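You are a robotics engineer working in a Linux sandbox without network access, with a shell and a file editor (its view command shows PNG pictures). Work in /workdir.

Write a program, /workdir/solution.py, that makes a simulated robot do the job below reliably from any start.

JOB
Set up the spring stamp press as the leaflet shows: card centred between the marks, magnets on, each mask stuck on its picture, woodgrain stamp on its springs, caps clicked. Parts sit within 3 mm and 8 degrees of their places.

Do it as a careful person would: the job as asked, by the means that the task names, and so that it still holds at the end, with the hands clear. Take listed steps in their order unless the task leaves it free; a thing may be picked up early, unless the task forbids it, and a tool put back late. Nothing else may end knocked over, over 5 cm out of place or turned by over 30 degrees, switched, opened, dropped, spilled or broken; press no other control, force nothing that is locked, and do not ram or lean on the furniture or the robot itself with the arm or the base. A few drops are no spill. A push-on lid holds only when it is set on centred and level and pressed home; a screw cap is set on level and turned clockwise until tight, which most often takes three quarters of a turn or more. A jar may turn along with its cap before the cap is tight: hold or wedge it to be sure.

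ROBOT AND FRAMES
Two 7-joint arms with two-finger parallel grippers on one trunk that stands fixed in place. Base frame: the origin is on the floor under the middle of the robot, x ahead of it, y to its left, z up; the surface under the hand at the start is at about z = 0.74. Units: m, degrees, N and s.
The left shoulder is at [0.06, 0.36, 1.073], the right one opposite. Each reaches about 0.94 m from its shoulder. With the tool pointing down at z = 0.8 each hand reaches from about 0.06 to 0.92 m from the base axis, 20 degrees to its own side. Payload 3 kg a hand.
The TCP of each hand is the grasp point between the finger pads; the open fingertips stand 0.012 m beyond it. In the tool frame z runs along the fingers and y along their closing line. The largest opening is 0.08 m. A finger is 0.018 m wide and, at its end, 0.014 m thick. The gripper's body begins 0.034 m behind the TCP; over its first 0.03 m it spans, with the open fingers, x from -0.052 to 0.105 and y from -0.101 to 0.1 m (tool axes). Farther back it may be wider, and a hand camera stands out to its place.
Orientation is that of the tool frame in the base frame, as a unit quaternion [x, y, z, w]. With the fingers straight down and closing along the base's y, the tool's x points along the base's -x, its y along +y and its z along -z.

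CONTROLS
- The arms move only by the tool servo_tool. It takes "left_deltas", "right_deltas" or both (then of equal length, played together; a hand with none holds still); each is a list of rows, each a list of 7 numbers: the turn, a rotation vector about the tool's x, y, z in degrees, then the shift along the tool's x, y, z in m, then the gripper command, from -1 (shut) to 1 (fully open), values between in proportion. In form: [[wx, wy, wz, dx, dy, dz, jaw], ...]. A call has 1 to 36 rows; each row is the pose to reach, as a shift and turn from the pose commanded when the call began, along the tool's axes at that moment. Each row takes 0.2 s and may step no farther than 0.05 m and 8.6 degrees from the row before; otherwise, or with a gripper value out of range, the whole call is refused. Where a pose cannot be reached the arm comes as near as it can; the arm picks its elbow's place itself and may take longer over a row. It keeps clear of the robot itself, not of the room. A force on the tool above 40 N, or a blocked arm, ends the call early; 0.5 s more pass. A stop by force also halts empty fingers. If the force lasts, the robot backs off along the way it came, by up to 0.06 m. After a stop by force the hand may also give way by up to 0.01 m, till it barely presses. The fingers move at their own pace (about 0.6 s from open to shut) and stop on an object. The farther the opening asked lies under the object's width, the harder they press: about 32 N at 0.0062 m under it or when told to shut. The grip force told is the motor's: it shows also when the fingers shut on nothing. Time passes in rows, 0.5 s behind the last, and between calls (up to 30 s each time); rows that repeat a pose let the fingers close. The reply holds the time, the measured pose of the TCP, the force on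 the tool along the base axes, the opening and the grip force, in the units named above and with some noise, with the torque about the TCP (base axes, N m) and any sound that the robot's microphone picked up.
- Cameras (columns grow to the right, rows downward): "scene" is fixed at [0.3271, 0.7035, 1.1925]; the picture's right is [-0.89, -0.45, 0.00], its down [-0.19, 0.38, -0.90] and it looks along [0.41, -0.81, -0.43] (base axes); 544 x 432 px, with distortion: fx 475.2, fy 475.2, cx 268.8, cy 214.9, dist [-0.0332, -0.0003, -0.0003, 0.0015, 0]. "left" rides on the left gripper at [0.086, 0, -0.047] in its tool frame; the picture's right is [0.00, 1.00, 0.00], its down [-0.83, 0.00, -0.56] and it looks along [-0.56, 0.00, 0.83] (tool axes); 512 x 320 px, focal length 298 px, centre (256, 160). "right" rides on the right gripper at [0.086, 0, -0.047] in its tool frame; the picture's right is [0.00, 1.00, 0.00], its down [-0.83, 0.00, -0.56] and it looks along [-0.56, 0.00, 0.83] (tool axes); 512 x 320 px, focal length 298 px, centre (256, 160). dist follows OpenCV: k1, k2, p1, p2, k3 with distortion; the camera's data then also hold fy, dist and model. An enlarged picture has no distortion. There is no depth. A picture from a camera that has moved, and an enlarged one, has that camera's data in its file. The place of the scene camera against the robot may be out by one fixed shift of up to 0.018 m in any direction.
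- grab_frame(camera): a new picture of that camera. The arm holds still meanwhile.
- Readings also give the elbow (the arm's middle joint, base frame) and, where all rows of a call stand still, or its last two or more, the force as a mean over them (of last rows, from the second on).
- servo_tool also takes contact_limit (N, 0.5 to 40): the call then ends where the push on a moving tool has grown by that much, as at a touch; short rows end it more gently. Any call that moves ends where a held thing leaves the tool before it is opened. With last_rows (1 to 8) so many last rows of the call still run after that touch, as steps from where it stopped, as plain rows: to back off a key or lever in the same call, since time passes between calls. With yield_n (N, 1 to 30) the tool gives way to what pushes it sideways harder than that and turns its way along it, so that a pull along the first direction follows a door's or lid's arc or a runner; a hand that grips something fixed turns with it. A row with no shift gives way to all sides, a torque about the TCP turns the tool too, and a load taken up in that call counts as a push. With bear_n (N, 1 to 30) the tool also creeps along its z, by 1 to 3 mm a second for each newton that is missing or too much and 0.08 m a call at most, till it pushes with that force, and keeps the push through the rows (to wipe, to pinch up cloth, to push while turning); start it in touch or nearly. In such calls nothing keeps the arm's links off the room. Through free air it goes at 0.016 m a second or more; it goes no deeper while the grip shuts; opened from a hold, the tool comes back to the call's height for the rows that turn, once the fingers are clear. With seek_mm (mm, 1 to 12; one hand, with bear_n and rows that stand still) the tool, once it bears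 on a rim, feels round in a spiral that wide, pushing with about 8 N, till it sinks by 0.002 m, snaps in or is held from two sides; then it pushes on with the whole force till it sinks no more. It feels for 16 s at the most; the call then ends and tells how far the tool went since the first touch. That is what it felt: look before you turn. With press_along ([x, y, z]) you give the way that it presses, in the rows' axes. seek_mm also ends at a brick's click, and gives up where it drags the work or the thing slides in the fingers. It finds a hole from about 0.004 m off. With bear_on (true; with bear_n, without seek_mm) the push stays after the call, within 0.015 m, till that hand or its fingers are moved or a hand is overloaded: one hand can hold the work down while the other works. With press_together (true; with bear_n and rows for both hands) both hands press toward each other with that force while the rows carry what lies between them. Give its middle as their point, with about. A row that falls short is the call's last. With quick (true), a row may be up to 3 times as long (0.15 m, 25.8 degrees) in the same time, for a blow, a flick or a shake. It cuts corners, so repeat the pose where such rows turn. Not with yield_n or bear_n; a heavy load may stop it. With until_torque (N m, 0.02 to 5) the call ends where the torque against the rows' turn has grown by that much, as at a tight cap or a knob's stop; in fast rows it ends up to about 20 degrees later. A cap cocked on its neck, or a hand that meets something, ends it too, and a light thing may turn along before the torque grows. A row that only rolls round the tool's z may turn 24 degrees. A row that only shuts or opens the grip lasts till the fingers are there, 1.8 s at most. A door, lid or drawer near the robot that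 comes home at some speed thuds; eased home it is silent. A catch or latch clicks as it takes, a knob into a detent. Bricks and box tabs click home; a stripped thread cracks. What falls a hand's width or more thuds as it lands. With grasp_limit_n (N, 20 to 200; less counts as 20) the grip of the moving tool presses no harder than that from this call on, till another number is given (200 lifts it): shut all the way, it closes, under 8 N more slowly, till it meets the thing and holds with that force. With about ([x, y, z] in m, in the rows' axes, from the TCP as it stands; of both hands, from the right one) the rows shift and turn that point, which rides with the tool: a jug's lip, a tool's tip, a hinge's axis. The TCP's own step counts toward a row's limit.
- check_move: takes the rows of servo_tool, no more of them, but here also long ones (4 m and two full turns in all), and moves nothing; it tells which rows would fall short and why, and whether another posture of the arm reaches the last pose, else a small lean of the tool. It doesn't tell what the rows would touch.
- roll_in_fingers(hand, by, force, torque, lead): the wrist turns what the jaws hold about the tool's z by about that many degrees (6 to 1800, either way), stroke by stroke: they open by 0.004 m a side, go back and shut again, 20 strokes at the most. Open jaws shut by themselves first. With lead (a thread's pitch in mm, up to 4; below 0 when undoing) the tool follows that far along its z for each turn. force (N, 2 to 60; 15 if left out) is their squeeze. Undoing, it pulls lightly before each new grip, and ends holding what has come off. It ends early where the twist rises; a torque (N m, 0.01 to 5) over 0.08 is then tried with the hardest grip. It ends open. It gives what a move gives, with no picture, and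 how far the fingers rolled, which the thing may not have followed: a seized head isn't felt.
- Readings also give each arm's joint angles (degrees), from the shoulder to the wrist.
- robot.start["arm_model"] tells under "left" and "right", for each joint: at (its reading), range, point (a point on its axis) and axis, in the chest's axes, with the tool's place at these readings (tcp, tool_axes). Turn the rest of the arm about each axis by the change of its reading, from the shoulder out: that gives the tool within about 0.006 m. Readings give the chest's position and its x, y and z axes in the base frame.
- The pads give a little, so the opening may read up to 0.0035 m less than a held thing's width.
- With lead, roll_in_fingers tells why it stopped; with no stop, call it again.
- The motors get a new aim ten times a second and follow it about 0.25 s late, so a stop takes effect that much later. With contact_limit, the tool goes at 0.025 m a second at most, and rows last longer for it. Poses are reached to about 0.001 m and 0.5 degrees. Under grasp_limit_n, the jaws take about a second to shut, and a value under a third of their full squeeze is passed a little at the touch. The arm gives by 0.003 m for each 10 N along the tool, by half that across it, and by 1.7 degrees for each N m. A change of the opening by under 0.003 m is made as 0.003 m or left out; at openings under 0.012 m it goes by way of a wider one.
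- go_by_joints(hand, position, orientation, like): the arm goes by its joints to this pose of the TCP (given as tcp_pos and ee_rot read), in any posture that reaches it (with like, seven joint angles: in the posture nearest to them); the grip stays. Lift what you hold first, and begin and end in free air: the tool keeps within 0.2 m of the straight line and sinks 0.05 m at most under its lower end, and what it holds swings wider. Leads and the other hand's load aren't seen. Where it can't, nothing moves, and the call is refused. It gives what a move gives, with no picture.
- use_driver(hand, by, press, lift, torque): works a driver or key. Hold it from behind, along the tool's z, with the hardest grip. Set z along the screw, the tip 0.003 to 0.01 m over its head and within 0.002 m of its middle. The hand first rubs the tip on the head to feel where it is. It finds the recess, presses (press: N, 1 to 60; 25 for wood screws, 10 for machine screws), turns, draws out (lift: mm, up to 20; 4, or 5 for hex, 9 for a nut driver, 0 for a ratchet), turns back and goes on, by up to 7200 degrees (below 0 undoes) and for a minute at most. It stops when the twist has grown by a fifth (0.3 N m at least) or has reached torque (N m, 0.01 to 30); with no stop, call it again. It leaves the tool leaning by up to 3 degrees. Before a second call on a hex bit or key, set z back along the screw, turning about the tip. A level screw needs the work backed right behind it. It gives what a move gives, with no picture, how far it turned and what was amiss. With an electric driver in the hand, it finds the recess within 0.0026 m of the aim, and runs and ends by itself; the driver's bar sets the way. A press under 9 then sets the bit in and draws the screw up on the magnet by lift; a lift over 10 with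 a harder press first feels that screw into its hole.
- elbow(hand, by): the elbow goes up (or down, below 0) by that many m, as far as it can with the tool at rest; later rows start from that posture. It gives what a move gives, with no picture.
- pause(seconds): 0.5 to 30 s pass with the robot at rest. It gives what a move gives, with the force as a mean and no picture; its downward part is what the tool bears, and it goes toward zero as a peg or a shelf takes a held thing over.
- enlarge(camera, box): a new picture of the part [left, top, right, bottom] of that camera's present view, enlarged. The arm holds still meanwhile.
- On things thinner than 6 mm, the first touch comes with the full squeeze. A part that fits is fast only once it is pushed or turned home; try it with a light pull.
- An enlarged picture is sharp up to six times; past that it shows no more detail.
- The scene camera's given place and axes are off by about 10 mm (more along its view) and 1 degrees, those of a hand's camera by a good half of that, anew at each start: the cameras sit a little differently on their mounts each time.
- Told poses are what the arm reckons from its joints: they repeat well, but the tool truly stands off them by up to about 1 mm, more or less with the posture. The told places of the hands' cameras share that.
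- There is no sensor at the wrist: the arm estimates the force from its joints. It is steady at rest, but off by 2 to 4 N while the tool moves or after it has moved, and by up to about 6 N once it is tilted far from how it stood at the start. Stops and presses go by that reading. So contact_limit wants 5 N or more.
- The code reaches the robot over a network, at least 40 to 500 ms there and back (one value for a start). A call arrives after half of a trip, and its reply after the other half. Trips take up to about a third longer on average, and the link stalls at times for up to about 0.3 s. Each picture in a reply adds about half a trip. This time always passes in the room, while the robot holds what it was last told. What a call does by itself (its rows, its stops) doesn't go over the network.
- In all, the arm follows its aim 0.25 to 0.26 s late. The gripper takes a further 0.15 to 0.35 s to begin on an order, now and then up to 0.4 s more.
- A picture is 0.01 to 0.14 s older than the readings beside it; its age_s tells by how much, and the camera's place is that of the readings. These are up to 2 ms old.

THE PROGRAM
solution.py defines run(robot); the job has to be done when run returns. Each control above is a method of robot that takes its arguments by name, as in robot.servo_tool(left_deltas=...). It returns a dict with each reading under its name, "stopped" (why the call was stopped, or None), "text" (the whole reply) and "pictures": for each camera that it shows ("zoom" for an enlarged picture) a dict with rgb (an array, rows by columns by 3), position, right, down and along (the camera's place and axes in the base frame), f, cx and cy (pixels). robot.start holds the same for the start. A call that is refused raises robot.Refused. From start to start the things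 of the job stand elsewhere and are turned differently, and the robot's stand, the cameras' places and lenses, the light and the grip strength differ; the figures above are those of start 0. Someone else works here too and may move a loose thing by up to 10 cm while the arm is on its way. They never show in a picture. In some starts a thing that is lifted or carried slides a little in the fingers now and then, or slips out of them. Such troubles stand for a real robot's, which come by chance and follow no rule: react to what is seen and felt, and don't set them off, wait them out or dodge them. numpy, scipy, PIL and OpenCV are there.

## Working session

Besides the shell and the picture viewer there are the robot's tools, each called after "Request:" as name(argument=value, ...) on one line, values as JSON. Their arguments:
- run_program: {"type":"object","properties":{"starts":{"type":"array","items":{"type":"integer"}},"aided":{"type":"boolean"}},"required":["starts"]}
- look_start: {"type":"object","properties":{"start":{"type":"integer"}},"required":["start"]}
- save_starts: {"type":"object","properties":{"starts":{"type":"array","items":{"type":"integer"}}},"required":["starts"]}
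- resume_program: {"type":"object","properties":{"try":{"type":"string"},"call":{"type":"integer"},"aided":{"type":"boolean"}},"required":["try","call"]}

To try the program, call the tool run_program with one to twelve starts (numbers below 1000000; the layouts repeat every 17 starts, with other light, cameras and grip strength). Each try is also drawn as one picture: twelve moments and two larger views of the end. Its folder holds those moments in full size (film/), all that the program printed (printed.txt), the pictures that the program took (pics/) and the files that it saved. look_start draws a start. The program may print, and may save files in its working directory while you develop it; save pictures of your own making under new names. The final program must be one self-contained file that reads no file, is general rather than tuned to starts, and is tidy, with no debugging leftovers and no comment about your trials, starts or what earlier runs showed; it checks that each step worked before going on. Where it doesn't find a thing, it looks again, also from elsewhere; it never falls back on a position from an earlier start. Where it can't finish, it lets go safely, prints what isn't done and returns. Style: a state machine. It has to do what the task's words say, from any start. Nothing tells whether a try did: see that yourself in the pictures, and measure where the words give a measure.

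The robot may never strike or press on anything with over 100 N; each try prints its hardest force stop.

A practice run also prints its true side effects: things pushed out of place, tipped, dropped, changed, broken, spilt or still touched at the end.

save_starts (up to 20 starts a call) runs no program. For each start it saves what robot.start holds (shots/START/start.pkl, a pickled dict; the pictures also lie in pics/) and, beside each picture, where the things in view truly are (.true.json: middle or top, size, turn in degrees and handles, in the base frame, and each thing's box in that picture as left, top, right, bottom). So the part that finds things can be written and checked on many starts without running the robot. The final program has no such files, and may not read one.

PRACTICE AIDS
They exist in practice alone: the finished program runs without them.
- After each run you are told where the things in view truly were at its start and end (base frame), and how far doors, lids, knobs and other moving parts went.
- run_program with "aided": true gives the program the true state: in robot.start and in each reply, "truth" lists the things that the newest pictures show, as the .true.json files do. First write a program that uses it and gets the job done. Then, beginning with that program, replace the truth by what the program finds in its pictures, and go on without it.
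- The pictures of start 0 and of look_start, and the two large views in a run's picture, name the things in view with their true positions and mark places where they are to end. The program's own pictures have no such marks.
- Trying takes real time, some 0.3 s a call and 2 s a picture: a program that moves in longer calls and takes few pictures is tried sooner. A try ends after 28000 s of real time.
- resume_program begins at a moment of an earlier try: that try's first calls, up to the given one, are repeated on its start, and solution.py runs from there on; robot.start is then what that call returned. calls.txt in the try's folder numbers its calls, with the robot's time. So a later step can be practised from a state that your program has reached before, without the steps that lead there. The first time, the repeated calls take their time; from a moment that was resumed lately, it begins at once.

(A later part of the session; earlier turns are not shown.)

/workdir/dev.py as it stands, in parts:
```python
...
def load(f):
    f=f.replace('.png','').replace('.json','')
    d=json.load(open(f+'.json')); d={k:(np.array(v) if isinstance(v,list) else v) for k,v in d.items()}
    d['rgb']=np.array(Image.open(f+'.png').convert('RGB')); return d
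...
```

```bash
cd /workdir; cat e3.py; cat e4.py; cat runs/008_start6/printed.txt | head -150; ls runs runs/008_start6 runs/008_start6/pics
```

```text
Z=np.array([0,0,1.])
def axes(yaw):
    a=np.radians(yaw); return np.array([np.cos(a),np.sin(a),0]),np.array([-np.sin(a),np.cos(a),0])
def pitch(X,Y,th):
    t=np.radians(th); z=Y*np.cos(t)-Z*np.sin(t); x=-X
    return Ro.from_matrix(np.c_[x,np.cross(z,x),z])
def run(robot):
    b=Bot(robot); h='left'
    def rep(t,r=None):
        r=r or b.r
        print(t,r['clock'],r[h+'_tcp_pos'],'F',r[h+'_ft_force'],'op',r[h+'_opening'],r[h+'_grip_force'],r['stopped'] or '',r[h+'_joint angles'],[(k,r[k]) for k in r if k not in robot.start and 'mean' not in k and 'allow' not in k])
    def film(pt,k=2):
        b.zoom('right',pt,k); print('   ',[(t['name'],t['centre'],t['yaw'],t['tilt']) for t in b.truth if 'card' in t['name']])
    C=np.array([.5221,.1684,.7643]); X,Y=axes(-94.4)
    b.look_from('right',[0.5,0.13,0.79],.36,ori(90,35)); b.shot('right')
    E=C+X*.04-Y*.07; th=57; d=.012
    def tcp(edge,R,w): return edge-R.apply([0,-w/2,.0125-d])
    R=pitch(X,Y,th); print(R.apply([0,1,0]))
    P=tcp(E,R,d*np.tan(np.radians(th)))
    b.go(h,P+[0,0,.15],R); b.grip(h,.03); b.go(h,P-R.apply([0,0,.035]),R); rep('pre')
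    b.go(h,P,R,step=.008); rep('at'); film(E,4)
    b.grip(h,0); rep('shut'); film(E,4)
    piv=E+Y*.117
    for be0,be1 in ((0,10),(10,20),(20,30)):
        w=[]
        for be in np.linspace(be0,be1,6)[1:]:
            t=57-27*be/30; R=pitch(X,Y,t); e=piv+.117*(-Y*np.cos(np.radians(be))+Z*np.sin(np.radians(be)))
            w.append((tcp(e,R,d*np.tan(np.radians(t-be))),R))
        b.path(h,w); rep('arc'); film(E+Y*.05+Z*.02,2)
    p,R=w[-1]; b.go(h,p+Z*.06,R,step=.015); rep('up'); film(E+Y*.05+Z*.06,2)
    C=np.array([.5653,-.0642,.756]); X,Y=axes(-84.5); foot=C+X*.04+Y*.07
    R=pitch(X,Y,45); P=foot-R.apply([0,0,.14+.0125-d])
    b.look_from('right',[0.55,-0.08,0.79],.36,ori(90,35)); b.shot('right')
    b.go(h,P+Z*.08,R,step=.02); b.go(h,P-Z*.001,R,step=.01); rep('foot'); film(C+Z*.04,1.5)
    b.grip(h,.03); rep('open'); film(C+Z*.04,1.5)
    b0=45-np.degrees(.015/.14)
    for be0,be1 in ((b0,20),(20,6.5)):
        w=[]
        for be in np.linspace(be0,be1,9)[1:]:
            t=np.interp(be,[6.5,b0],[63,45]); R=pitch(X,Y,t); e=foot+.14*(-Y*np.cos(np.radians(be))+Z*np.sin(np.radians(be)))
            w.append((tcp(e,R,.03),R))
        b.path(h,w); rep('down'); film(C+Z*.02-Y*.03,2)
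    p,R=w[-1]; b.path(h,[(p-Y*.012+Z*.002,R)],step=.002); rep('back'); film(C+Z*.02-Y*.03,2)
    b.go(h,p-Y*.012+Z*.1,R); film(C,2)
Z=np.array([0,0,1.])
def axes(yaw):
    a=np.radians(yaw); return np.array([np.cos(a),np.sin(a),0]),np.array([-np.sin(a),np.cos(a),0])
def run(robot):
    b=Bot(robot); b.jaw['left']=-.25
    def rep(h,t,r=None):
        r=r or b.r
        print(t,r[h+'_tcp_pos'],'F',r.get(h+'_mean force',r[h+'_ft_force']),'op',r[h+'_opening'],r[h+'_grip_force'],(r['stopped'] or '')[:70],[(k,r[k]) for k in r if not k.startswith(('left','right','chest','stopped','text','clock','pictures','truth'))])
    def tr(*n): print('   ',[(t['name'],t['centre'],t['yaw'],t['tilt']) for t in b.truth if any(k in t['name'] for k in n)])
    def dz(h,d,n=3):
        R=b.pose(h)[1]; return b.note(robot.servo_tool(**{h+'_deltas':[[0,0,0]+[float(v) for v in R.inv().apply([0,0,d])]+[b.jaw[h]]]*n}))
    C=np.array([.5655,-.0642,.756]); X,Y=axes(-84.4)
    h='left'; b.grip(h,0)
    c=np.array([.574,-.064,.756]); b.go(h,c+Z*.1,ori(9)); b.go(h,c+Z*.02,ori(9))
    r=b.path(h,[(c+Z*.008,ori(9))],step=.002,contact_limit=5); rep(h,'touch')
    dz(h,-.002); rep(h,'press')
    R=b.pose(h)[1]; d=R.inv().apply(C-c)
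    b.note(robot.servo_tool(left_deltas=[[0,0,3.4*k/8]+[float(v) for v in d*k/8]+[-1] for k in range(1,9)])); rep(h,'drag')
    dz(h,.02); b.go(h,[.45,.3,1.0],DOWN); b.zoom('right',C,2,c=b.shot('right')); tr('card','press')
    h='right'
    for p,q in (([.5062,-.3272],(-.042,.055)),([.507,-.381],(.042,-.055))):
        b.go(h,p+[.86],DOWN); b.grip(h,.03); b.go(h,p+[.768],DOWN,step=.015); b.grip(h,0,grasp_limit_n=20); rep(h,'mag grip')
        b.go(h,p+[.86],DOWN,step=.015); rep(h,'lifted'); b.shot(h)
        t=C+X*q[0]+Y*q[1]; b.go(h,t+Z*.1,DOWN); b.go(h,t+Z*.028,DOWN,step=.015); rep(h,'above')
        b.path(h,[(t+Z*.016,DOWN)],step=.002,contact_limit=6); rep(h,'set'); b.grip(h,.03); rep(h,'open'); b.go(h,t+Z*.1,DOWN); b.shot(h); tr('magnet','card')
    b.look_from('right',[0.6,0.0,0.77],.36,ori(90,30)); b.shot('right')
    h='left'
    for p,yaw,q,tilt in (([.7099,.1401],-87.5,(.029,-.014),0),([.7055,.0923],-117,(.017,.04),15)):
        R=ori(yaw+90,tilt); b.go(h,p+[.86],R); b.grip(h,.022); b.go(h,p+[.7635],R,step=.015); rep(h,'at'); b.grip(h,0,grasp_limit_n=20); rep(h,'mask grip'); b.shot(h)
        dz(h,.002); rep(h,'lift 2'); dz(h,.003); rep(h,'lift 5')
        b.go(h,p+[.86],R,step=.015); rep(h,'lifted'); b.shot(h); tr('maple mask','beech mask','tile')
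        R=ori(5.6,tilt); t=C+X*q[0]+Y*q[1]; b.go(h,t+Z*.11,R); b.go(h,t+Z*.024,R,step=.015); rep(h,'above')
        b.path(h,[(t+Z*.012,R)],step=.002,contact_limit=6); rep(h,'set'); b.zoom('right',t,4); dz(h,-.002); rep(h,'press'); dz(h,-.002); rep(h,'press');dz(h,.004); rep(h,'back')
        dz(h,.001);rep(h,'pull');dz(h,.001);rep(h,'pull'); b.zoom('right',t,4); tr('maple mask','beech mask','card'); dz(h,-.002)
        b.grip(h,.022); rep(h,'open'); b.go(h,t+Z*.11,R); b.shot(h); tr('maple mask','beech mask','card')
    b.go(h,[.45,.3,1.0],DOWN)
STOP stopped in row 5 (left hand): the force on the tool changed by as much as was asked; the commanded pose now lies on the row's line, as far along as the tool got
touch [0.5739, -0.0638, 0.7691] F [-0.6, -0.1, 0.9] op 0.0 28.0 stopped in row 5 (left hand): the force on the tool changed by as much []
press [0.5742, -0.0639, 0.7689] F [-1.37, 0.7, 4.36] op 0.0 28.2  []
drag [0.5668, -0.0648, 0.7691] F [0.3, 1.4, 4.0] op 0.0 28.2  []
pic 1 right 
pic 2 right zoom 
    [('spring stamp press', [0.566, -0.064, 0.773], -84.0, 0), ('stamped card panel', [0.568, -0.065, 0.756], -82.0, 0)]
mag grip [0.5063, -0.3266, 0.7676] F [-0.47, 1.22, 1.57] op 0.0118 19.4  []
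lifted [0.5061, -0.327, 0.8604] F [0.3, -0.6, 0.0] op 0.0118 20.1  []
pic 3 right 
above [0.6165, -0.0176, 0.783] F [0.4, -0.3, -2.0] op 0.0118 19.4  []
STOP stopped in row 5 (right hand): the force on the tool changed by as much as was asked; the commanded pose now lies on the row's line, as far along as the tool got
set [0.6159, -0.0173, 0.7762] F [0.2, 1.4, -0.7] op 0.0118 19.5 stopped in row 5 (right hand): the force on the tool changed by as muc []
open [0.6159, -0.0173, 0.7762] F [0.19, 1.36, -0.7] op 0.0298 0.1  []
pic 4 right 
    [('stamped card panel', [0.568, -0.065, 0.756], -82.0, 0), ('red knob magnet', [0.615, -0.017, 0.766], -89.0, 0), ('card rest', [0.53, 0.169, 0.752], -95.0, 0)]
mag grip [0.5071, -0.3808, 0.7685] F [-0.28, 2.17, 0.71] op 0.0118 19.2  []
lifted [0.5077, -0.3808, 0.8599] F [-0.1, 0.0, 0.7] op 0.0118 18.9  []
pic 5 right 
above [0.5145, -0.1115, 0.7846] F [1.4, 0.4, -0.9] op 0.0118 19.3  []
STOP stopped in row 5 (right hand): the force on the tool changed by as much as was asked; the commanded pose now lies on the row's line, as far along as the tool got
set [0.5146, -0.1116, 0.7771] F [0.3, -0.7, -1.5] op 0.0118 19.6 stopped in row 5 (right hand): the force on the tool changed by as muc []
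open [0.5146, -0.1116, 0.7771] F [0.38, -0.74, -1.53] op 0.0298 0.1  []
pic 6 right 
    [('stamped card panel', [0.569, -0.064, 0.756], -82.0, 0), ('red knob magnet', [0.615, -0.016, 0.767], -89.0, 0), ('red knob magnet', [0.514, -0.111, 0.767], -88.0, 0)]
pic 7 right 
at [0.7096, 0.1405, 0.7636] F [-0.5, 0.7, 0.6] op 0.022 0.0  []
mask grip [0.7096, 0.1402, 0.7637] F [-0.44, 0.74, 0.72] op 0.0115 19.2  []
pic 8 left 
lift 2 [0.7095, 0.14, 0.7657] F [-0.93, 1.05, 0.53] op 0.0115 18.8  []
lift 5 [0.7096, 0.1403, 0.769] F [-0.99, 0.12, -0.28] op 0.0115 19.6  []
lifted [0.7093, 0.1396, 0.8609] F [-0.9, -0.2, -0.8] op 0.0115 19.2  []
pic 9 left 
    [('blue maple mask', [0.706, 0.092, 0.756], -117.0, 0), ('blue beech mask', [0.71, 0.14, 0.853], -87.0, 0), ('black mask tile', [0.689, 0.139, 0.743], -97.0, 0)]
above [0.5546, -0.0943, 0.7799] F [-0.2, 0.3, 0.0] op 0.0115 18.3  []
STOP stopped in row 6 (left hand): the force on the tool changed by as much as was asked; the commanded pose now lies on the row's line, as far along as the tool got
set [0.5541, -0.0948, 0.7733] F [-0.9, 0.8, 0.9] op 0.0118 19.6 stopped in row 6 (left hand): the force on the tool changed by as much []
pic 10 right zoom 
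press [0.5543, -0.0948, 0.7733] F [-2.2, 2.16, 4.85] op 0.0118 20.4  []
press [0.5547, -0.095, 0.7731] F [-2.66, 2.46, 8.1] op 0.0118 20.3  []
back [0.5536, -0.0949, 0.773] F [-1.27, 0.62, 0.98] op 0.0118 20.0  []
pull [0.5537, -0.0949, 0.7741] F [-1.11, 0.01, 0.47] op 0.0115 18.4  []
pull [0.5537, -0.0949, 0.7751] F [-1.15, -0.02, 0.29] op 0.0115 18.9  []
pic 11 right zoom 
    [('stamped card panel', [0.569, -0.064, 0.756], -82.0, 0), ('blue maple mask', [0.706, 0.092, 0.756], -117.0, 0), ('blue beech mask', [0.554, -0.095, 0.767], -84.0, 0)]
open [0.5539, -0.0951, 0.7731] F [0.05, 0.05, 0.71] op 0.0218 0.0  []
pic 12 left 
    [('stamped card panel', [0.569, -0.064, 0.756], -82.0, 0), ('blue maple mask', [0.706, 0.092, 0.756], -117.0, 0), ('blue beech mask', [0.554, -0.095, 0.765], -84.0, 0)]
at [0.7052, 0.0925, 0.7623] F [-0.2, -0.4, 0.0] op 0.0218 0.0  []
mask grip [0.7054, 0.0926, 0.7624] F [-0.02, -0.15, -0.24] op 0.0116 15.3  []
pic 13 left 
lift 2 [0.7053, 0.0925, 0.7646] F [-0.44, 0.56, -0.44] op 0.0116 15.8  []
lift 5 [0.7053, 0.0924, 0.7674] F [-0.5, 0.59, 0.16] op 0.0115 21.0  []
lifted [0.7058, 0.0922, 0.8599] F [-0.5, 0.0, 0.7] op 0.0115 21.2  []
pic 14 left 
    [('blue maple mask', [0.706, 0.092, 0.853], -117.0, 0), ('blue beech mask', [0.554, -0.095, 0.765], -84.0, 0), ('black mask tile', [0.689, 0.139, 0.743], -97.0, 0)]
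above [0.6067, -0.077, 0.7795] F [-1.3, 0.4, -1.0] op 0.0115 21.0  []
STOP stopped in row 6 (left hand): the force on the tool changed by as much as was asked; the commanded pose now lies on the row's line, as far along as the tool got
set [0.6066, -0.0786, 0.7719] F [-0.9, 0.1, 1.7] op 0.0118 22.4 stopped in row 6 (left hand): the force on the tool changed by as much []
pic 15 right zoom 
press [0.6071, -0.0782, 0.772] F [-1.64, 1.61, 5.09] op 0.0118 21.9  []
press [0.6071, -0.0783, 0.772] F [-2.77, 2.64, 8.89] op 0.0118 22.2  []
back [0.6072, -0.0783, 0.772] F [-0.48, 0.55, 1.58] op 0.0118 21.7  []
pull [0.6071, -0.0783, 0.7731] F [-0.73, 0.71, 0.53] op 0.0115 21.3  []
pull [0.6071, -0.0781, 0.774] F [-0.66, 1.23, 0.61] op 0.0115 21.3  []
pic 16 right zoom 
    [('stamped card panel', [0.569, -0.064, 0.756], -82.0, 0), ('blue maple mask', [0.608, -0.078, 0.767], -84.0, 0), ('blue beech mask', [0.554, -0.095, 0.765], -84.0, 0)]
open [0.607, -0.0782, 0.7718] F [-0.7, 1.73, 0.83] op 0.0218 0.1  []
pic 17 left 
    [('stamped card panel', [0.569, -0.064, 0.756], -82.0, 0), ('blue maple mask', [0.608, -0.078, 0.765], -84.0, 0), ('blue beech mask', [0.554, -0.095, 0.765], -84.0, 0)]
runs:
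002_start1
003_start6
004_start6
005_start6
006_start6
007_start6
008_start6

runs/008_start6:
calls.txt
film
film.png
pics
printed.txt
solution.py

runs/008_start6/pics:
049_zoom.json
049_zoom.png
064_right.json
064_right.png
065_zoom.json
065_zoom.png
076_right.json
076_right.png
088_right.json
088_right.png
099_right.json
099_right.png
109_right.json
109_right.png
113_right.json
113_right.png
120_left.json
120_left.png
126_left.json
126_left.png
133_zoom.json
133_zoom.png
139_zoom.json
139_zoom.png
145_left.json
145_left.png
153_left.json
153_left.png
159_left.json
159_left.png
165_zoom.json
165_zoom.png
172_zoom.json
172_zoom.png
178_left.json
178_left.png
```

```bash
cd /workdir; cat dev.py tile.py m1.py m3.py
```

```text
import numpy as np, json, cv2, glob, pickle
from PIL import Image
from scipy.spatial.transform import Rotation as Ro
from scipy.optimize import least_squares
from scipy import ndimage as ndi
np.set_printoptions(precision=4,suppress=True,linewidth=200)
def load(f):
    f=f.replace('.png','').replace('.json','')
    d=json.load(open(f+'.json')); d={k:(np.array(v) if isinstance(v,list) else v) for k,v in d.items()}
    d['rgb']=np.array(Image.open(f+'.png').convert('RGB')); return d
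class Cam:
    def __init__(s,pic,m=np.zeros(6)):
        R=Ro.from_matrix(np.c_[pic['right'],pic['down'],pic['along']]).as_matrix()
        s.p=pic['position']+R@m[:3]; s.R=R@Ro.from_rotvec(m[3:6]).as_matrix(); s.f=pic['f']*(1+(m[6] if len(m)>6 else 0)); s.c=np.array([pic['cx'],pic['cy']])-0.5; s.rgb=pic['rgb']
    def px(s,P):
        q=(np.asarray(P)-s.p)@s.R; return q[...,:2]/q[...,2:]*s.f+s.c
    def ray(s,uv):
        q=(np.asarray(uv,float)-s.c)/s.f; return np.concatenate([q,np.ones_like(q[...,:1])],-1)@s.R.T
    def onz(s,uv,z):
        d=s.ray(uv); return s.p+d*((z-s.p[2])/d[...,2:])
    def rect(s,o,X,Y,w,h,res):
        u,v=np.meshgrid((np.arange(w)-(w-1)/2)*res,-(np.arange(h)-(h-1)/2)*res)
        m=s.px(o+u[...,None]*X+v[...,None]*Y).astype(np.float32)
        return cv2.remap(s.rgb,m[...,0],m[...,1],cv2.INTER_CUBIC)
def axes(yaw):
    a=np.radians(yaw); return np.array([np.cos(a),np.sin(a),0]),np.array([-np.sin(a),np.cos(a),0])
def samp(img,uv): return ndi.map_coordinates(img,[uv[...,1],uv[...,0]],order=1,mode='nearest')
import sys
from PIL import Image
# tile.py out cols scale rot files...
out,cols,sc,rot=sys.argv[1],int(sys.argv[2]),float(sys.argv[3]),int(sys.argv[4]); fs=sys.argv[5:]
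ims=[Image.open(f).convert('RGB').rotate(rot,expand=True) for f in fs]
ims=[i.resize((int(i.width*sc),int(i.height*sc)),Image.LANCZOS) for i in ims]
w=max(i.width for i in ims);h=max(i.height for i in ims)
m=Image.new('RGB',(w*cols,h*((len(ims)+cols-1)//cols)))
for k,i in enumerate(ims): m.paste(i,(w*(k%cols),h*(k//cols)))
m.save(out)
from dev import *
P='runs/005_start6/pics/'
sets={'left':['008_left','012_left','020_left','026_left','030_left','033_left','037_left','013_zoom','014_zoom','015_zoom','016_zoom'],'right':['064_right','068_right','071_right','078_right','081_right','085_right','089_right']}
pics={h:[load(P+f) for f in fs] for h,fs in sets.items()}
# params: press x y z yaw, a, b (mark centre lines)
def segs(g):
    a,b=g; S=[]
    for sx in (1,-1):
        for sy in (1,-1):
            S+= [((sx*a,sy*(b-.003)),(sx*a,sy*(b-.011))),((sx*(a-.003),sy*b),(sx*(a-.011),sy*b))]
    S+=[((0,.02),(0,.06)),((0,-.02),(0,-.06)),((.02,0),(.06,0)),((-.02,0),(-.06,0))]
    return np.array(S)
def world(pp,L):
    X,Y=axes(pp[3]); return pp[:3]+L[...,:1]*X+L[...,1:]*Y
def meas(cam,pp,g,rng):
    G=cam.rgb.astype(float).min(2); out=[]
    S=world(pp,segs(g))
    for i,(A,B) in enumerate(S):
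        a,b=cam.px(A),cam.px(B); t=(b-a)/np.linalg.norm(b-a); n=np.array([-t[1],t[0]]); sc=np.linalg.norm(b-a)/np.linalg.norm(B-A)
        for f0,f1 in ((0,.5),(.5,1)):
            pts=a+(b-a)*np.linspace(f0,f1,8)[:,None]; o=np.arange(-rng*sc,rng*sc,.25)
            uv=pts[:,None]+o[None,:,None]*n
            if uv.min()<0 or uv[...,0].max()>511 or uv[...,1].max()>319: continue
            pr=samp(G,uv).mean(0); pr-=np.median(pr); k=pr.argmax()
            if pr[k]<25: continue
            lab,_=ndi.label(pr>.3*pr[k]); w=(lab==lab[k])*(pr-.3*pr[k])
            out.append((i,pts.mean(0)+n*(w@o)/w.sum()))
    return out
def res(cam,pp,g,M):
    S=cam.px(world(pp,segs(g))); i=[m[0] for m in M]; q=np.array([m[1] for m in M]); a,b=S[i,0],S[i,1]; t=b-a; t/=np.linalg.norm(t,axis=1)[:,None]
    return ((q-a)[:,0]*t[:,1]-(q-a)[:,1]*t[:,0])*297.6/cam.f
out={}
for h in pics:
    x=np.r_[0.566,-0.064,0.754,-84,.055,.071,np.zeros(6)]
    for rng in (.009,.005,.003,.003):
        Ms=[meas(Cam(p,x[6:]),x[:4],x[4:6],rng) for p in pics[h]]
        f=lambda x:np.concatenate([res(Cam(p,x[6:]),x[:4],x[4:6],M) for p,M in zip(pics[h],Ms)])
        r=least_squares(f,x,loss='soft_l1',f_scale=.3,x_scale='jac'); x=r.x
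    print(h,x[:6]*[1e3,1e3,1e3,1,1e3,1e3],x[6:9]*1e3,np.degrees(x[9:]),'rms',np.sqrt(np.mean(r.fun**2)),len(r.fun))
    print([round(float(np.sqrt(np.mean(res(Cam(p,x[6:]),x[:4],x[4:6],M)**2))),2) for p,M in zip(pics[h],Ms)])
    for p,M in list(zip(pics[h],Ms))[:7]:
        rr=least_squares(lambda y:res(Cam(p,x[6:]),y,x[4:6],M),x[:4],x_scale='jac'); print('  ',(rr.x-x[:4])*[1e3,1e3,1e3,1],np.sqrt(np.mean(rr.fun**2)).round(3))
    out[h]=x
    r=least_squares(f,np.r_[x,0],loss='soft_l1',f_scale=.3,x_scale='jac');x=r.x; print(' freef',x[:6]*[1e3,1e3,1e3,1,1e3,1e3],x[6:9]*1e3,np.degrees(x[9:12]),x[12],np.sqrt(np.mean(r.fun**2)))
pickle.dump(out,open('cal6.pkl','wb'))
from dev import *
P='runs/005_start6/pics/'; cal=pickle.load(open('cal6.pkl','rb')); m=cal['left'][6:]
cams=[Cam(load(P+f),m) for f in ('043_left','044_zoom','045_zoom','046_zoom')]
def edges(c,x,rng):
    X,Y=axes(x[3]); G=c.rgb.astype(float).min(2); out=[]
    for i,(n,t,a,b) in enumerate(((X,Y,x[4],x[5]),(-X,Y,x[4],x[5]),(Y,X,x[5],x[4]),(-Y,X,x[5],x[4]))):
        for s in np.linspace(-.9,.9,19):
            o=np.arange(-rng,rng,.00005); uv=c.px(x[:3]+t*s*b+n*(a+o[:,None]))
            if uv.min()<0 or uv[:,0].max()>511 or uv[:,1].max()>319: continue
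            g=-np.gradient(ndi.gaussian_filter1d(samp(G,uv),4)); out.append((i,uv[g.argmax()]))
    return out
def res(c,x,M):
    X,Y=axes(x[3]); q=c.onz(np.array([a[1] for a in M]),x[2])-x[:3]; i=[a[0] for a in M]
    return ((q*np.array([X,-X,Y,-Y])[i]).sum(1)-np.array([x[4],x[4],x[5],x[5]])[i])*1e3
x=np.array([.522,.169,.765,-94,.054,.07])
for rng in (.004,.0015):
    Ms=[edges(c,x,rng) for c in cams]
    full=lambda y:np.r_[y,.054,.07]
    r=least_squares(lambda y:np.concatenate([res(c,full(y),M) for c,M in zip(cams,Ms)]),x[:4],loss='soft_l1',f_scale=.1,x_scale='jac'); x=full(r.x); print(x,np.sqrt(np.mean(r.fun**2)))
X,Y=axes(x[3]); res_=.0001
acc=np.zeros((1400,1080));w=np.zeros_like(acc)
for c in cams[1:]:
    im=c.rect(x[:3],X,Y,1080,1400,res_).astype(float).mean(2); ok=ndi.binary_erosion(ndi.binary_fill_holes(ndi.binary_closing(np.pad(im>5,10,mode="edge"),iterations=6)[10:-10,10:-10]),iterations=15,border_value=1); im/=np.median(im[ok]); acc+=im*ok;w+=ok
card=acc/np.maximum(w,1e-3); np.save('card.npy',card)
ims=[]
T={'maple':([0.706,0.092],-117,'051'),'birch':([0.722,0.187],-72,'052'),'beech':([0.71,0.14],-87,'053'),'large':([0.661,0.174],-112,'054'),'small':([0.657,0.1],130,'055')}
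from scipy.signal import fftconvolve
ink=np.clip(1-card,0,1); ink[:10]=ink[-10:]=0; ink[:,:10]=ink[:,-10:]=0; inkb=ndi.gaussian_filter(ink,2)
vis=np.dstack([np.clip(card*220,0,255).astype(np.uint8)]*3).copy(); D={}
for n,(p,yaw,f) in T.items():
    c=Cam(load(P+f+'_zoom'),m); best=None
    for z in (.7475,.748,.7485,.749):
      for dy in np.arange(-1.5,1.6,.5):
        X,Y=axes(yaw+dy); im=c.rect(np.r_[p,z],X,Y,561,561,res_)
        b=ndi.gaussian_filter(im[...,2].astype(float),1)>180; b=ndi.binary_closing(b,iterations=4); lab,_=ndi.label(b); b=ndi.binary_fill_holes(lab==lab[280,280])
        e=(b&~ndi.binary_erosion(b)).astype(float); s=fftconvolve(inkb,e[::-1,::-1],'same')/e.sum(); k=np.unravel_index(s.argmax(),s.shape)
        if best is None or s.max()>best[0]: best=(s.max(),z,dy,k,im,b)
    s,z,dy,k,im,b=best; print(n,round(s,3),z,dy,'origin on card mm',(k[1]-539.5)*.1,-(k[0]-699.5)*.1)
    cs=cv2.findContours(b.astype(np.uint8),cv2.RETR_EXTERNAL,cv2.CHAIN_APPROX_NONE)[0][0][:,0]-280+k[::-1]
    cv2.polylines(vis,[cs.astype(np.int32)],True,(255,0,0),1)
    X,Y=axes(yaw+dy); D[n]=dict(c=c,o=np.r_[p,z],yaw=yaw+dy,k=k,cs=cs)
    ims.append(im)
pickle.dump(D,open('masks.pkl','wb'))
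Image.fromarray(np.hstack([cv2.resize(vis,None,fx=.8,fy=.8,interpolation=cv2.INTER_AREA)[:1120],cv2.resize(np.vstack([np.hstack(ims[:2]),np.hstack(ims[2:4]),np.hstack([ims[4]]*2)]),(746,1120))])).save('v/a.png')
# outlines from the print
lines=ndi.gaussian_filter(card,1)<.6
lines[:8]=lines[-8:]=0; lines[:,:8]=lines[:,-8:]=0
fill=ndi.binary_fill_holes(lines)
dist=ndi.distance_transform_edt(fill)
core=ndi.binary_opening(fill,iterations=1)
OUT={}
seeds={'maple':(17,40),'birch':(-29,4.5),'beech':(29,-13),'large':(-5,-40),'small':(-37.7,-53)}
vis=np.dstack([np.clip(card*220,0,255).astype(np.uint8)]*3).copy(); ims=[]
for n,(sx,sy) in seeds.items():
    b=dist>3.2; lab,_=ndi.label(b); b=lab==lab[int(699.5-sy*10),int(539.5+sx*10)]
    b=ndi.binary_dilation(b,iterations=1)
    cs=cv2.findContours(b.astype(np.uint8),cv2.RETR_EXTERNAL,cv2.CHAIN_APPROX_NONE)[0][0]
    ap=cv2.approxPolyDP(cs,2.2,True)[:,0]; cv2.polylines(vis,[ap],True,(255,0,0),1)
    poly=np.c_[ap[:,0]-539.5,699.5-ap[:,1]]*.1; OUT[n]=poly
    cy,cx=ndi.center_of_mass(b); print(n,len(poly),'centroid',(cx-539.5)*.1,(699.5-cy)*.1,'bbox c',(poly.max(0)+poly.min(0))/2,np.ptp(poly,axis=0),'area',b.sum()*.01)
pickle.dump(OUT,open('outl.pkl','wb'))
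# masks: fit outline, then show the vertical plane through the tab
Z=np.array([0,0,1.])
for n,(p,yaw,f) in T.items():
    c=D[n]['c']; poly=OUT[n]; ctr=np.array(seeds[n]); best=None
    tm=np.zeros((501,501),np.uint8); cv2.fillPoly(tm,[np.round(np.c_[250+(poly[:,0]-ctr[0])*10,250-(poly[:,1]-ctr[1])*10]).astype(np.int32)],1)
    for dy in np.arange(-3,3.1,.5):
        X,Y=axes(yaw+dy); im=c.rect(np.r_[p,.7477],X,Y,561,561,res_)
        b=np.clip((im[...,2].astype(np.float32)-150)/50,0,1); s=cv2.matchTemplate(b,tm.astype(np.float32),cv2.TM_CCORR); k=np.unravel_index(s.argmax(),s.shape)
        if best is None or s.max()>best[0]: best=(s.max(),dy,k)
    s,dy,k=best; X,Y=axes(yaw+dy); o=np.r_[p,.7477]+X*(k[1]-30)*1e-4-Y*(k[0]-30)*1e-4
    print(n,dy,k,o)
    im=c.rect(o,X,Y,400,400,.00006).copy(); cc=Cam.__new__(Cam)
    for z,col in ((0,(0,160,0)),(.0165,(255,0,0))):
        q=np.array([o+X*a*.006+Y*b_*.001+Z*z for a,b_ in ((1,1),(1,-1),(-1,-1),(-1,1))]); q=c.onz(c.px(q),.7477)-o
        cv2.polylines(im,[np.round(np.c_[199.5+q@X/.00006,199.5-q@Y/.00006]).astype(np.int32)],True,col,1)
    ims.append(im)
Image.fromarray(np.hstack([cv2.resize(vis,(617,800),interpolation=cv2.INTER_AREA),np.vstack([np.hstack(ims[:3]),np.hstack(ims[3:]+ims[4:])])])).save('v/a.png')
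```

```bash
cd /workdir; P=runs/008_start6/pics; python3 tile.py v/a.png 3 1 0 $P/065_zoom.png $P/076_right.png $P/088_right.png $P/099_right.png $P/120_left.png $P/126_left.png $P/133_zoom.png $P/145_left.png $P/159_left.png $P/165_zoom.png $P/172_zoom.png $P/178_left.png; P=runs/005_start6/pics; ls $P | grep png | tr '\n' ' '
```

```text
000_left.png 000_right.png 000_scene.png 008_left.png 012_left.png 013_zoom.png 014_zoom.png 015_zoom.png 016_zoom.png 020_left.png 021_zoom.png 022_zoom.png 026_left.png 030_left.png 033_left.png 037_left.png 043_left.png 044_zoom.png 045_zoom.png 046_zoom.png 050_left.png 051_zoom.png 052_zoom.png 053_zoom.png 054_zoom.png 055_zoom.png 064_right.png 068_right.png 071_right.png 072_zoom.png 073_zoom.png 078_right.png 081_right.png 085_right.png 089_right.png 095_right.png 096_zoom.png 097_zoom.png 098_zoom.png 099_zoom.png 100_zoom.png 103_right.png 104_zoom.png 105_zoom.png 106_zoom.png 
```

View /workdir/v/a.png

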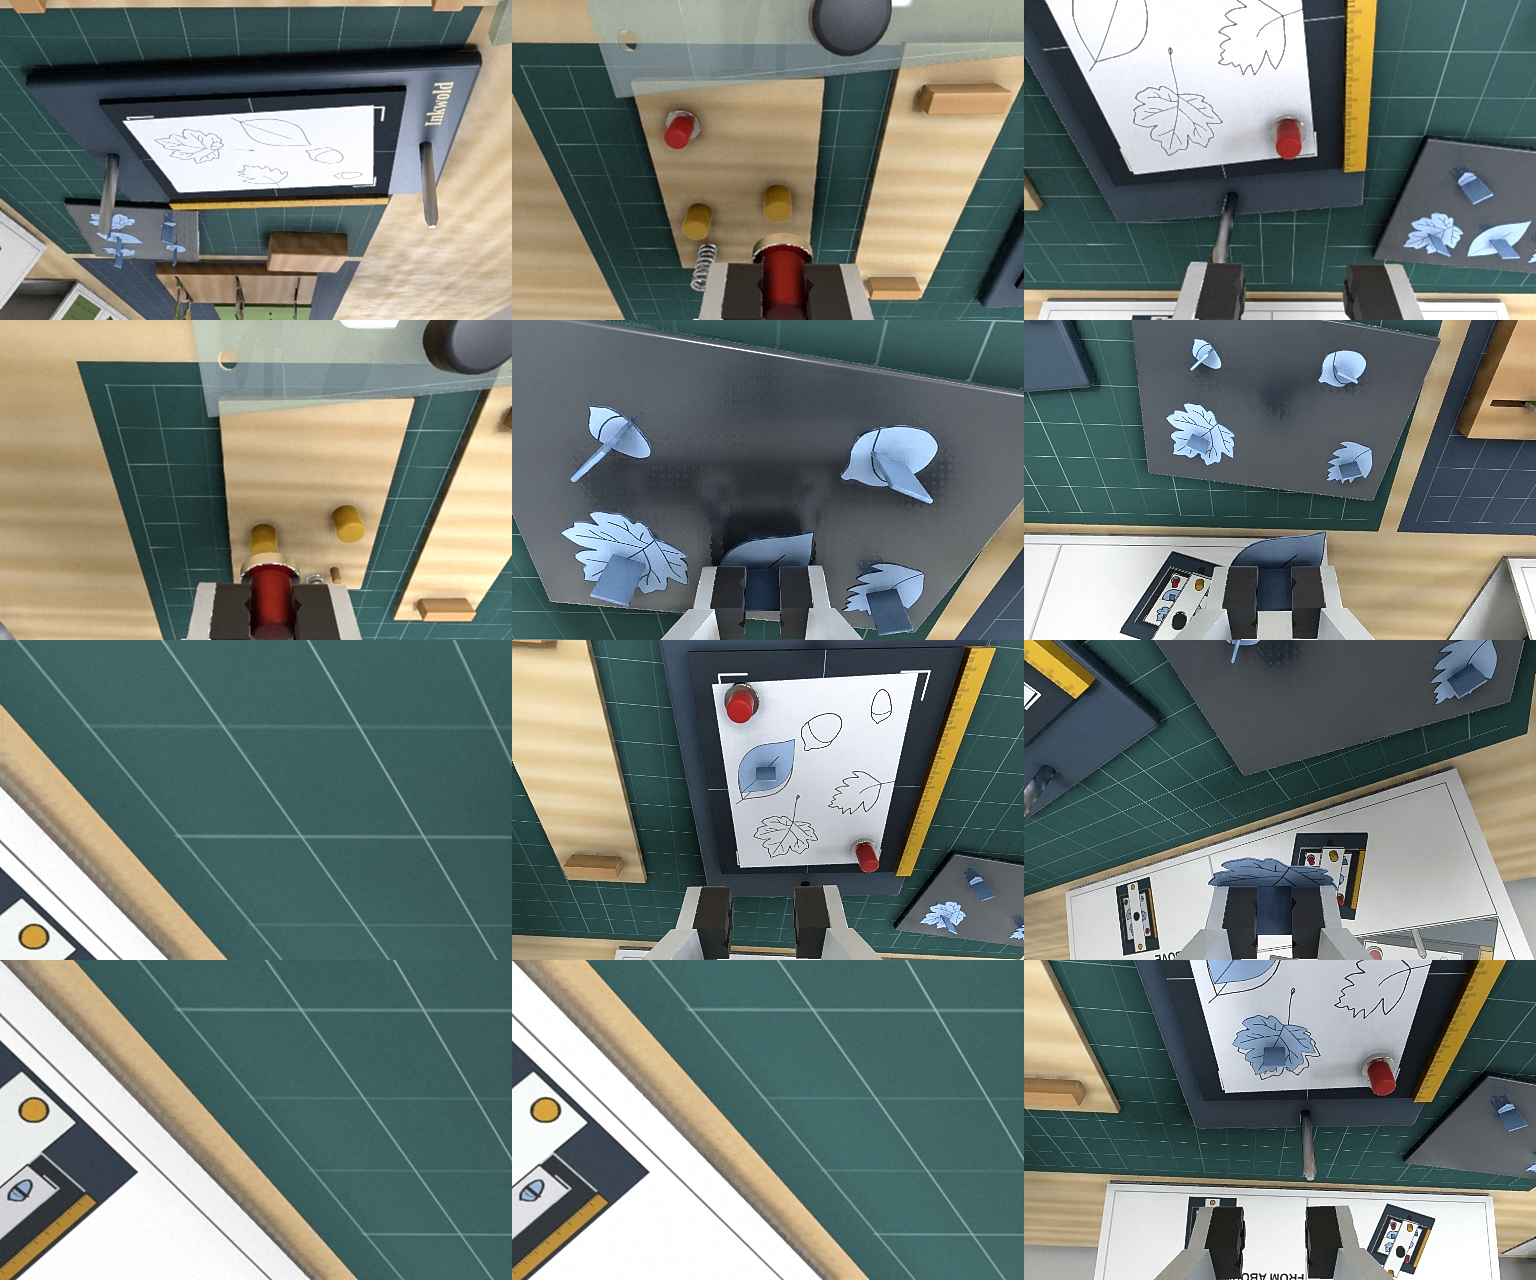

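```bash
cd /workdir; P=runs/005_start6/pics; python3 tile.py v/a.png 3 1 0 $P/095_right.png $P/096_zoom.png $P/097_zoom.png $P/098_zoom.png $P/099_zoom.png $P/100_zoom.png $P/103_right.png $P/104_zoom.png $P/105_zoom.png $P/106_zoom.png $P/072_zoom.png $P/073_zoom.png; cat shots/6/*scene*.true.json 2>/dev/null | head -c 5000; ls shots/6 shots/6/pics
```

```text
shots/6:
pics
start.pkl

shots/6/pics:
000_left.json
000_left.png
000_left.true.json
000_right.json
000_right.png
000_right.true.json
000_scene.json
000_scene.png
000_scene.true.json
```

View /workdir/v/a.png

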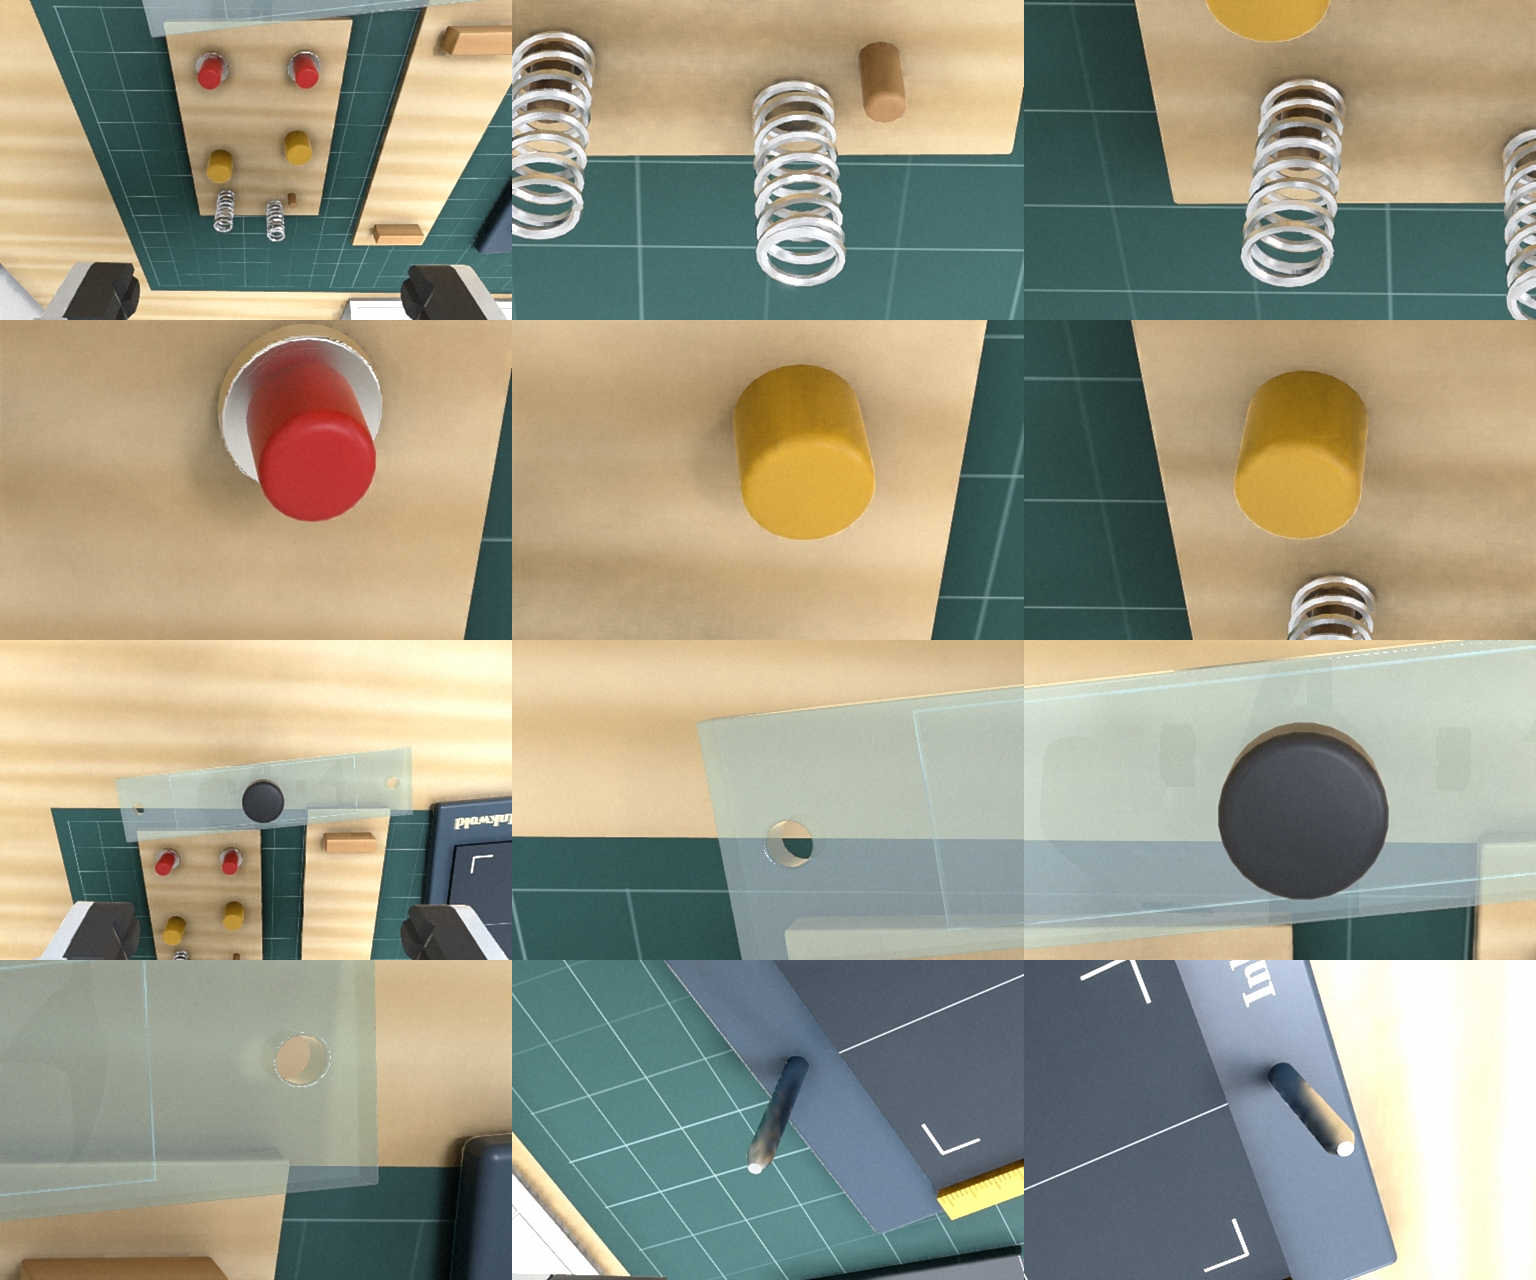

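```bash
cd /workdir; python3 - <<'E'
import json,glob
seen={}
for f in glob.glob('shots/0/pics/*.true.json'):
    d=json.load(open(f))
    for t in (d if isinstance(d,list) else d.get('things',d)):
        seen[(t['name'],tuple(t.get('centre',[])))]=t
for k,t in sorted(seen.items()): print({a:b for a,b in t.items() if a!='box'})
for s in range(17):
    seen={}
    for f in glob.glob(f'shots/{s}/pics/*.true.json'):
        for t in json.load(open(f)): seen[(t['name'],tuple(t.get('centre',[])))]=t
    print(s,[(t['name'][:12],t['centre'],t['yaw'],t['tilt']) for k,t in sorted(seen.items()) if any(w in t['name'] for w in ('stamp bar','woodgrain','stamp press','stamp rest','peg'))])
E
ls runs/004_start6/pics | grep png
```

```text
{'name': 'acorn cut-out', 'centre': [0.705, 0.392, 0.769], 'size': [0.028, 0.003, 0.048], 'yaw': -90.0, 'tilt': 0, 'foot_top_z': [0.745, 0.793]}
{'name': 'blue beech mask', 'centre': [0.842, 0.243, 0.756], 'size': [0.034, 0.037, 0.017], 'yaw': -72.0, 'tilt': 0, 'foot_top_z': [0.747, 0.764]}
{'name': 'blue birch mask', 'centre': [0.841, 0.291, 0.756], 'size': [0.033, 0.034, 0.017], 'yaw': -57.0, 'tilt': 0, 'foot_top_z': [0.747, 0.764]}
{'name': 'blue large acorn mask', 'centre': [0.786, 0.263, 0.756], 'size': [0.023, 0.022, 0.017], 'yaw': -97.0, 'tilt': 0, 'foot_top_z': [0.747, 0.764]}
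{'name': 'blue maple mask', 'centre': [0.852, 0.18, 0.755], 'size': [0.047, 0.04, 0.017], 'yaw': -123.0, 'tilt': 0, 'foot_top_z': [0.747, 0.764]}
{'name': 'blue small acorn mask', 'centre': [0.793, 0.204, 0.756], 'size': [0.012, 0.019, 0.017], 'yaw': -72.0, 'tilt': 0, 'foot_top_z': [0.747, 0.764]}
{'name': 'coil spring', 'centre': [0.726, -0.242, 0.764], 'size': [0.014, 0.014, 0.032], 'yaw': -68.0, 'tilt': 0, 'foot_top_z': [0.748, 0.78]}
{'name': 'coil spring', 'centre': [0.746, -0.293, 0.764], 'size': [0.014, 0.014, 0.032], 'yaw': -68.0, 'tilt': 0, 'foot_top_z': [0.748, 0.78]}
{'name': 'green beech leaf cut-out', 'centre': [0.775, 0.392, 0.787], 'size': [0.035, 0.003, 0.084], 'yaw': -90.0, 'tilt': 0, 'foot_top_z': [0.745, 0.829]}
{'name': 'red knob magnet', 'centre': [0.624, -0.283, 0.758], 'size': [0.019, 0.019, 0.02], 'yaw': -68.0, 'tilt': 0, 'foot_top_z': [0.748, 0.768]}
{'name': 'red knob magnet', 'centre': [0.644, -0.333, 0.758], 'size': [0.019, 0.019, 0.02], 'yaw': -68.0, 'tilt': 0, 'foot_top_z': [0.748, 0.768]}
{'name': 'spring stamp press', 'centre': [0.661, 0.039, 0.773], 'size': [0.17, 0.236, 0.066], 'yaw': -93.0, 'tilt': 0, 'foot_top_z': [0.74, 0.806]}
{'name': 'stamped card panel', 'centre': [0.648, 0.239, 0.764], 'size': [0.108, 0.14, 0.001], 'yaw': -120.0, 'tilt': 0, 'foot_top_z': [0.764, 0.765]}
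{'name': 'woodgrain stamp bar', 'centre': [0.739, -0.128, 0.776], 'size': [0.052, 0.228, 0.038], 'yaw': -84.0, 'tilt': 0, 'foot_top_z': [0.757, 0.795]}
{'name': 'yellow post cap', 'centre': [0.675, -0.262, 0.757], 'size': [0.018, 0.018, 0.018], 'yaw': -68.0, 'tilt': 0, 'foot_top_z': [0.748, 0.766]}
{'name': 'yellow post cap', 'centre': [0.695, -0.313, 0.757], 'size': [0.018, 0.018, 0.018], 'yaw': -68.0, 'tilt': 0, 'foot_top_z': [0.748, 0.766]}
000_left.png
000_right.png
000_scene.png
002_zoom.png
003_zoom.png
004_zoom.png
005_zoom.png
006_zoom.png
007_zoom.png
008_zoom.png
009_zoom.png
010_zoom.png
011_zoom.pngTraceback (most recent call last):
  File "<stdin>", line 11, in <module>
TypeError: string indices must be integers, not 'str'
```

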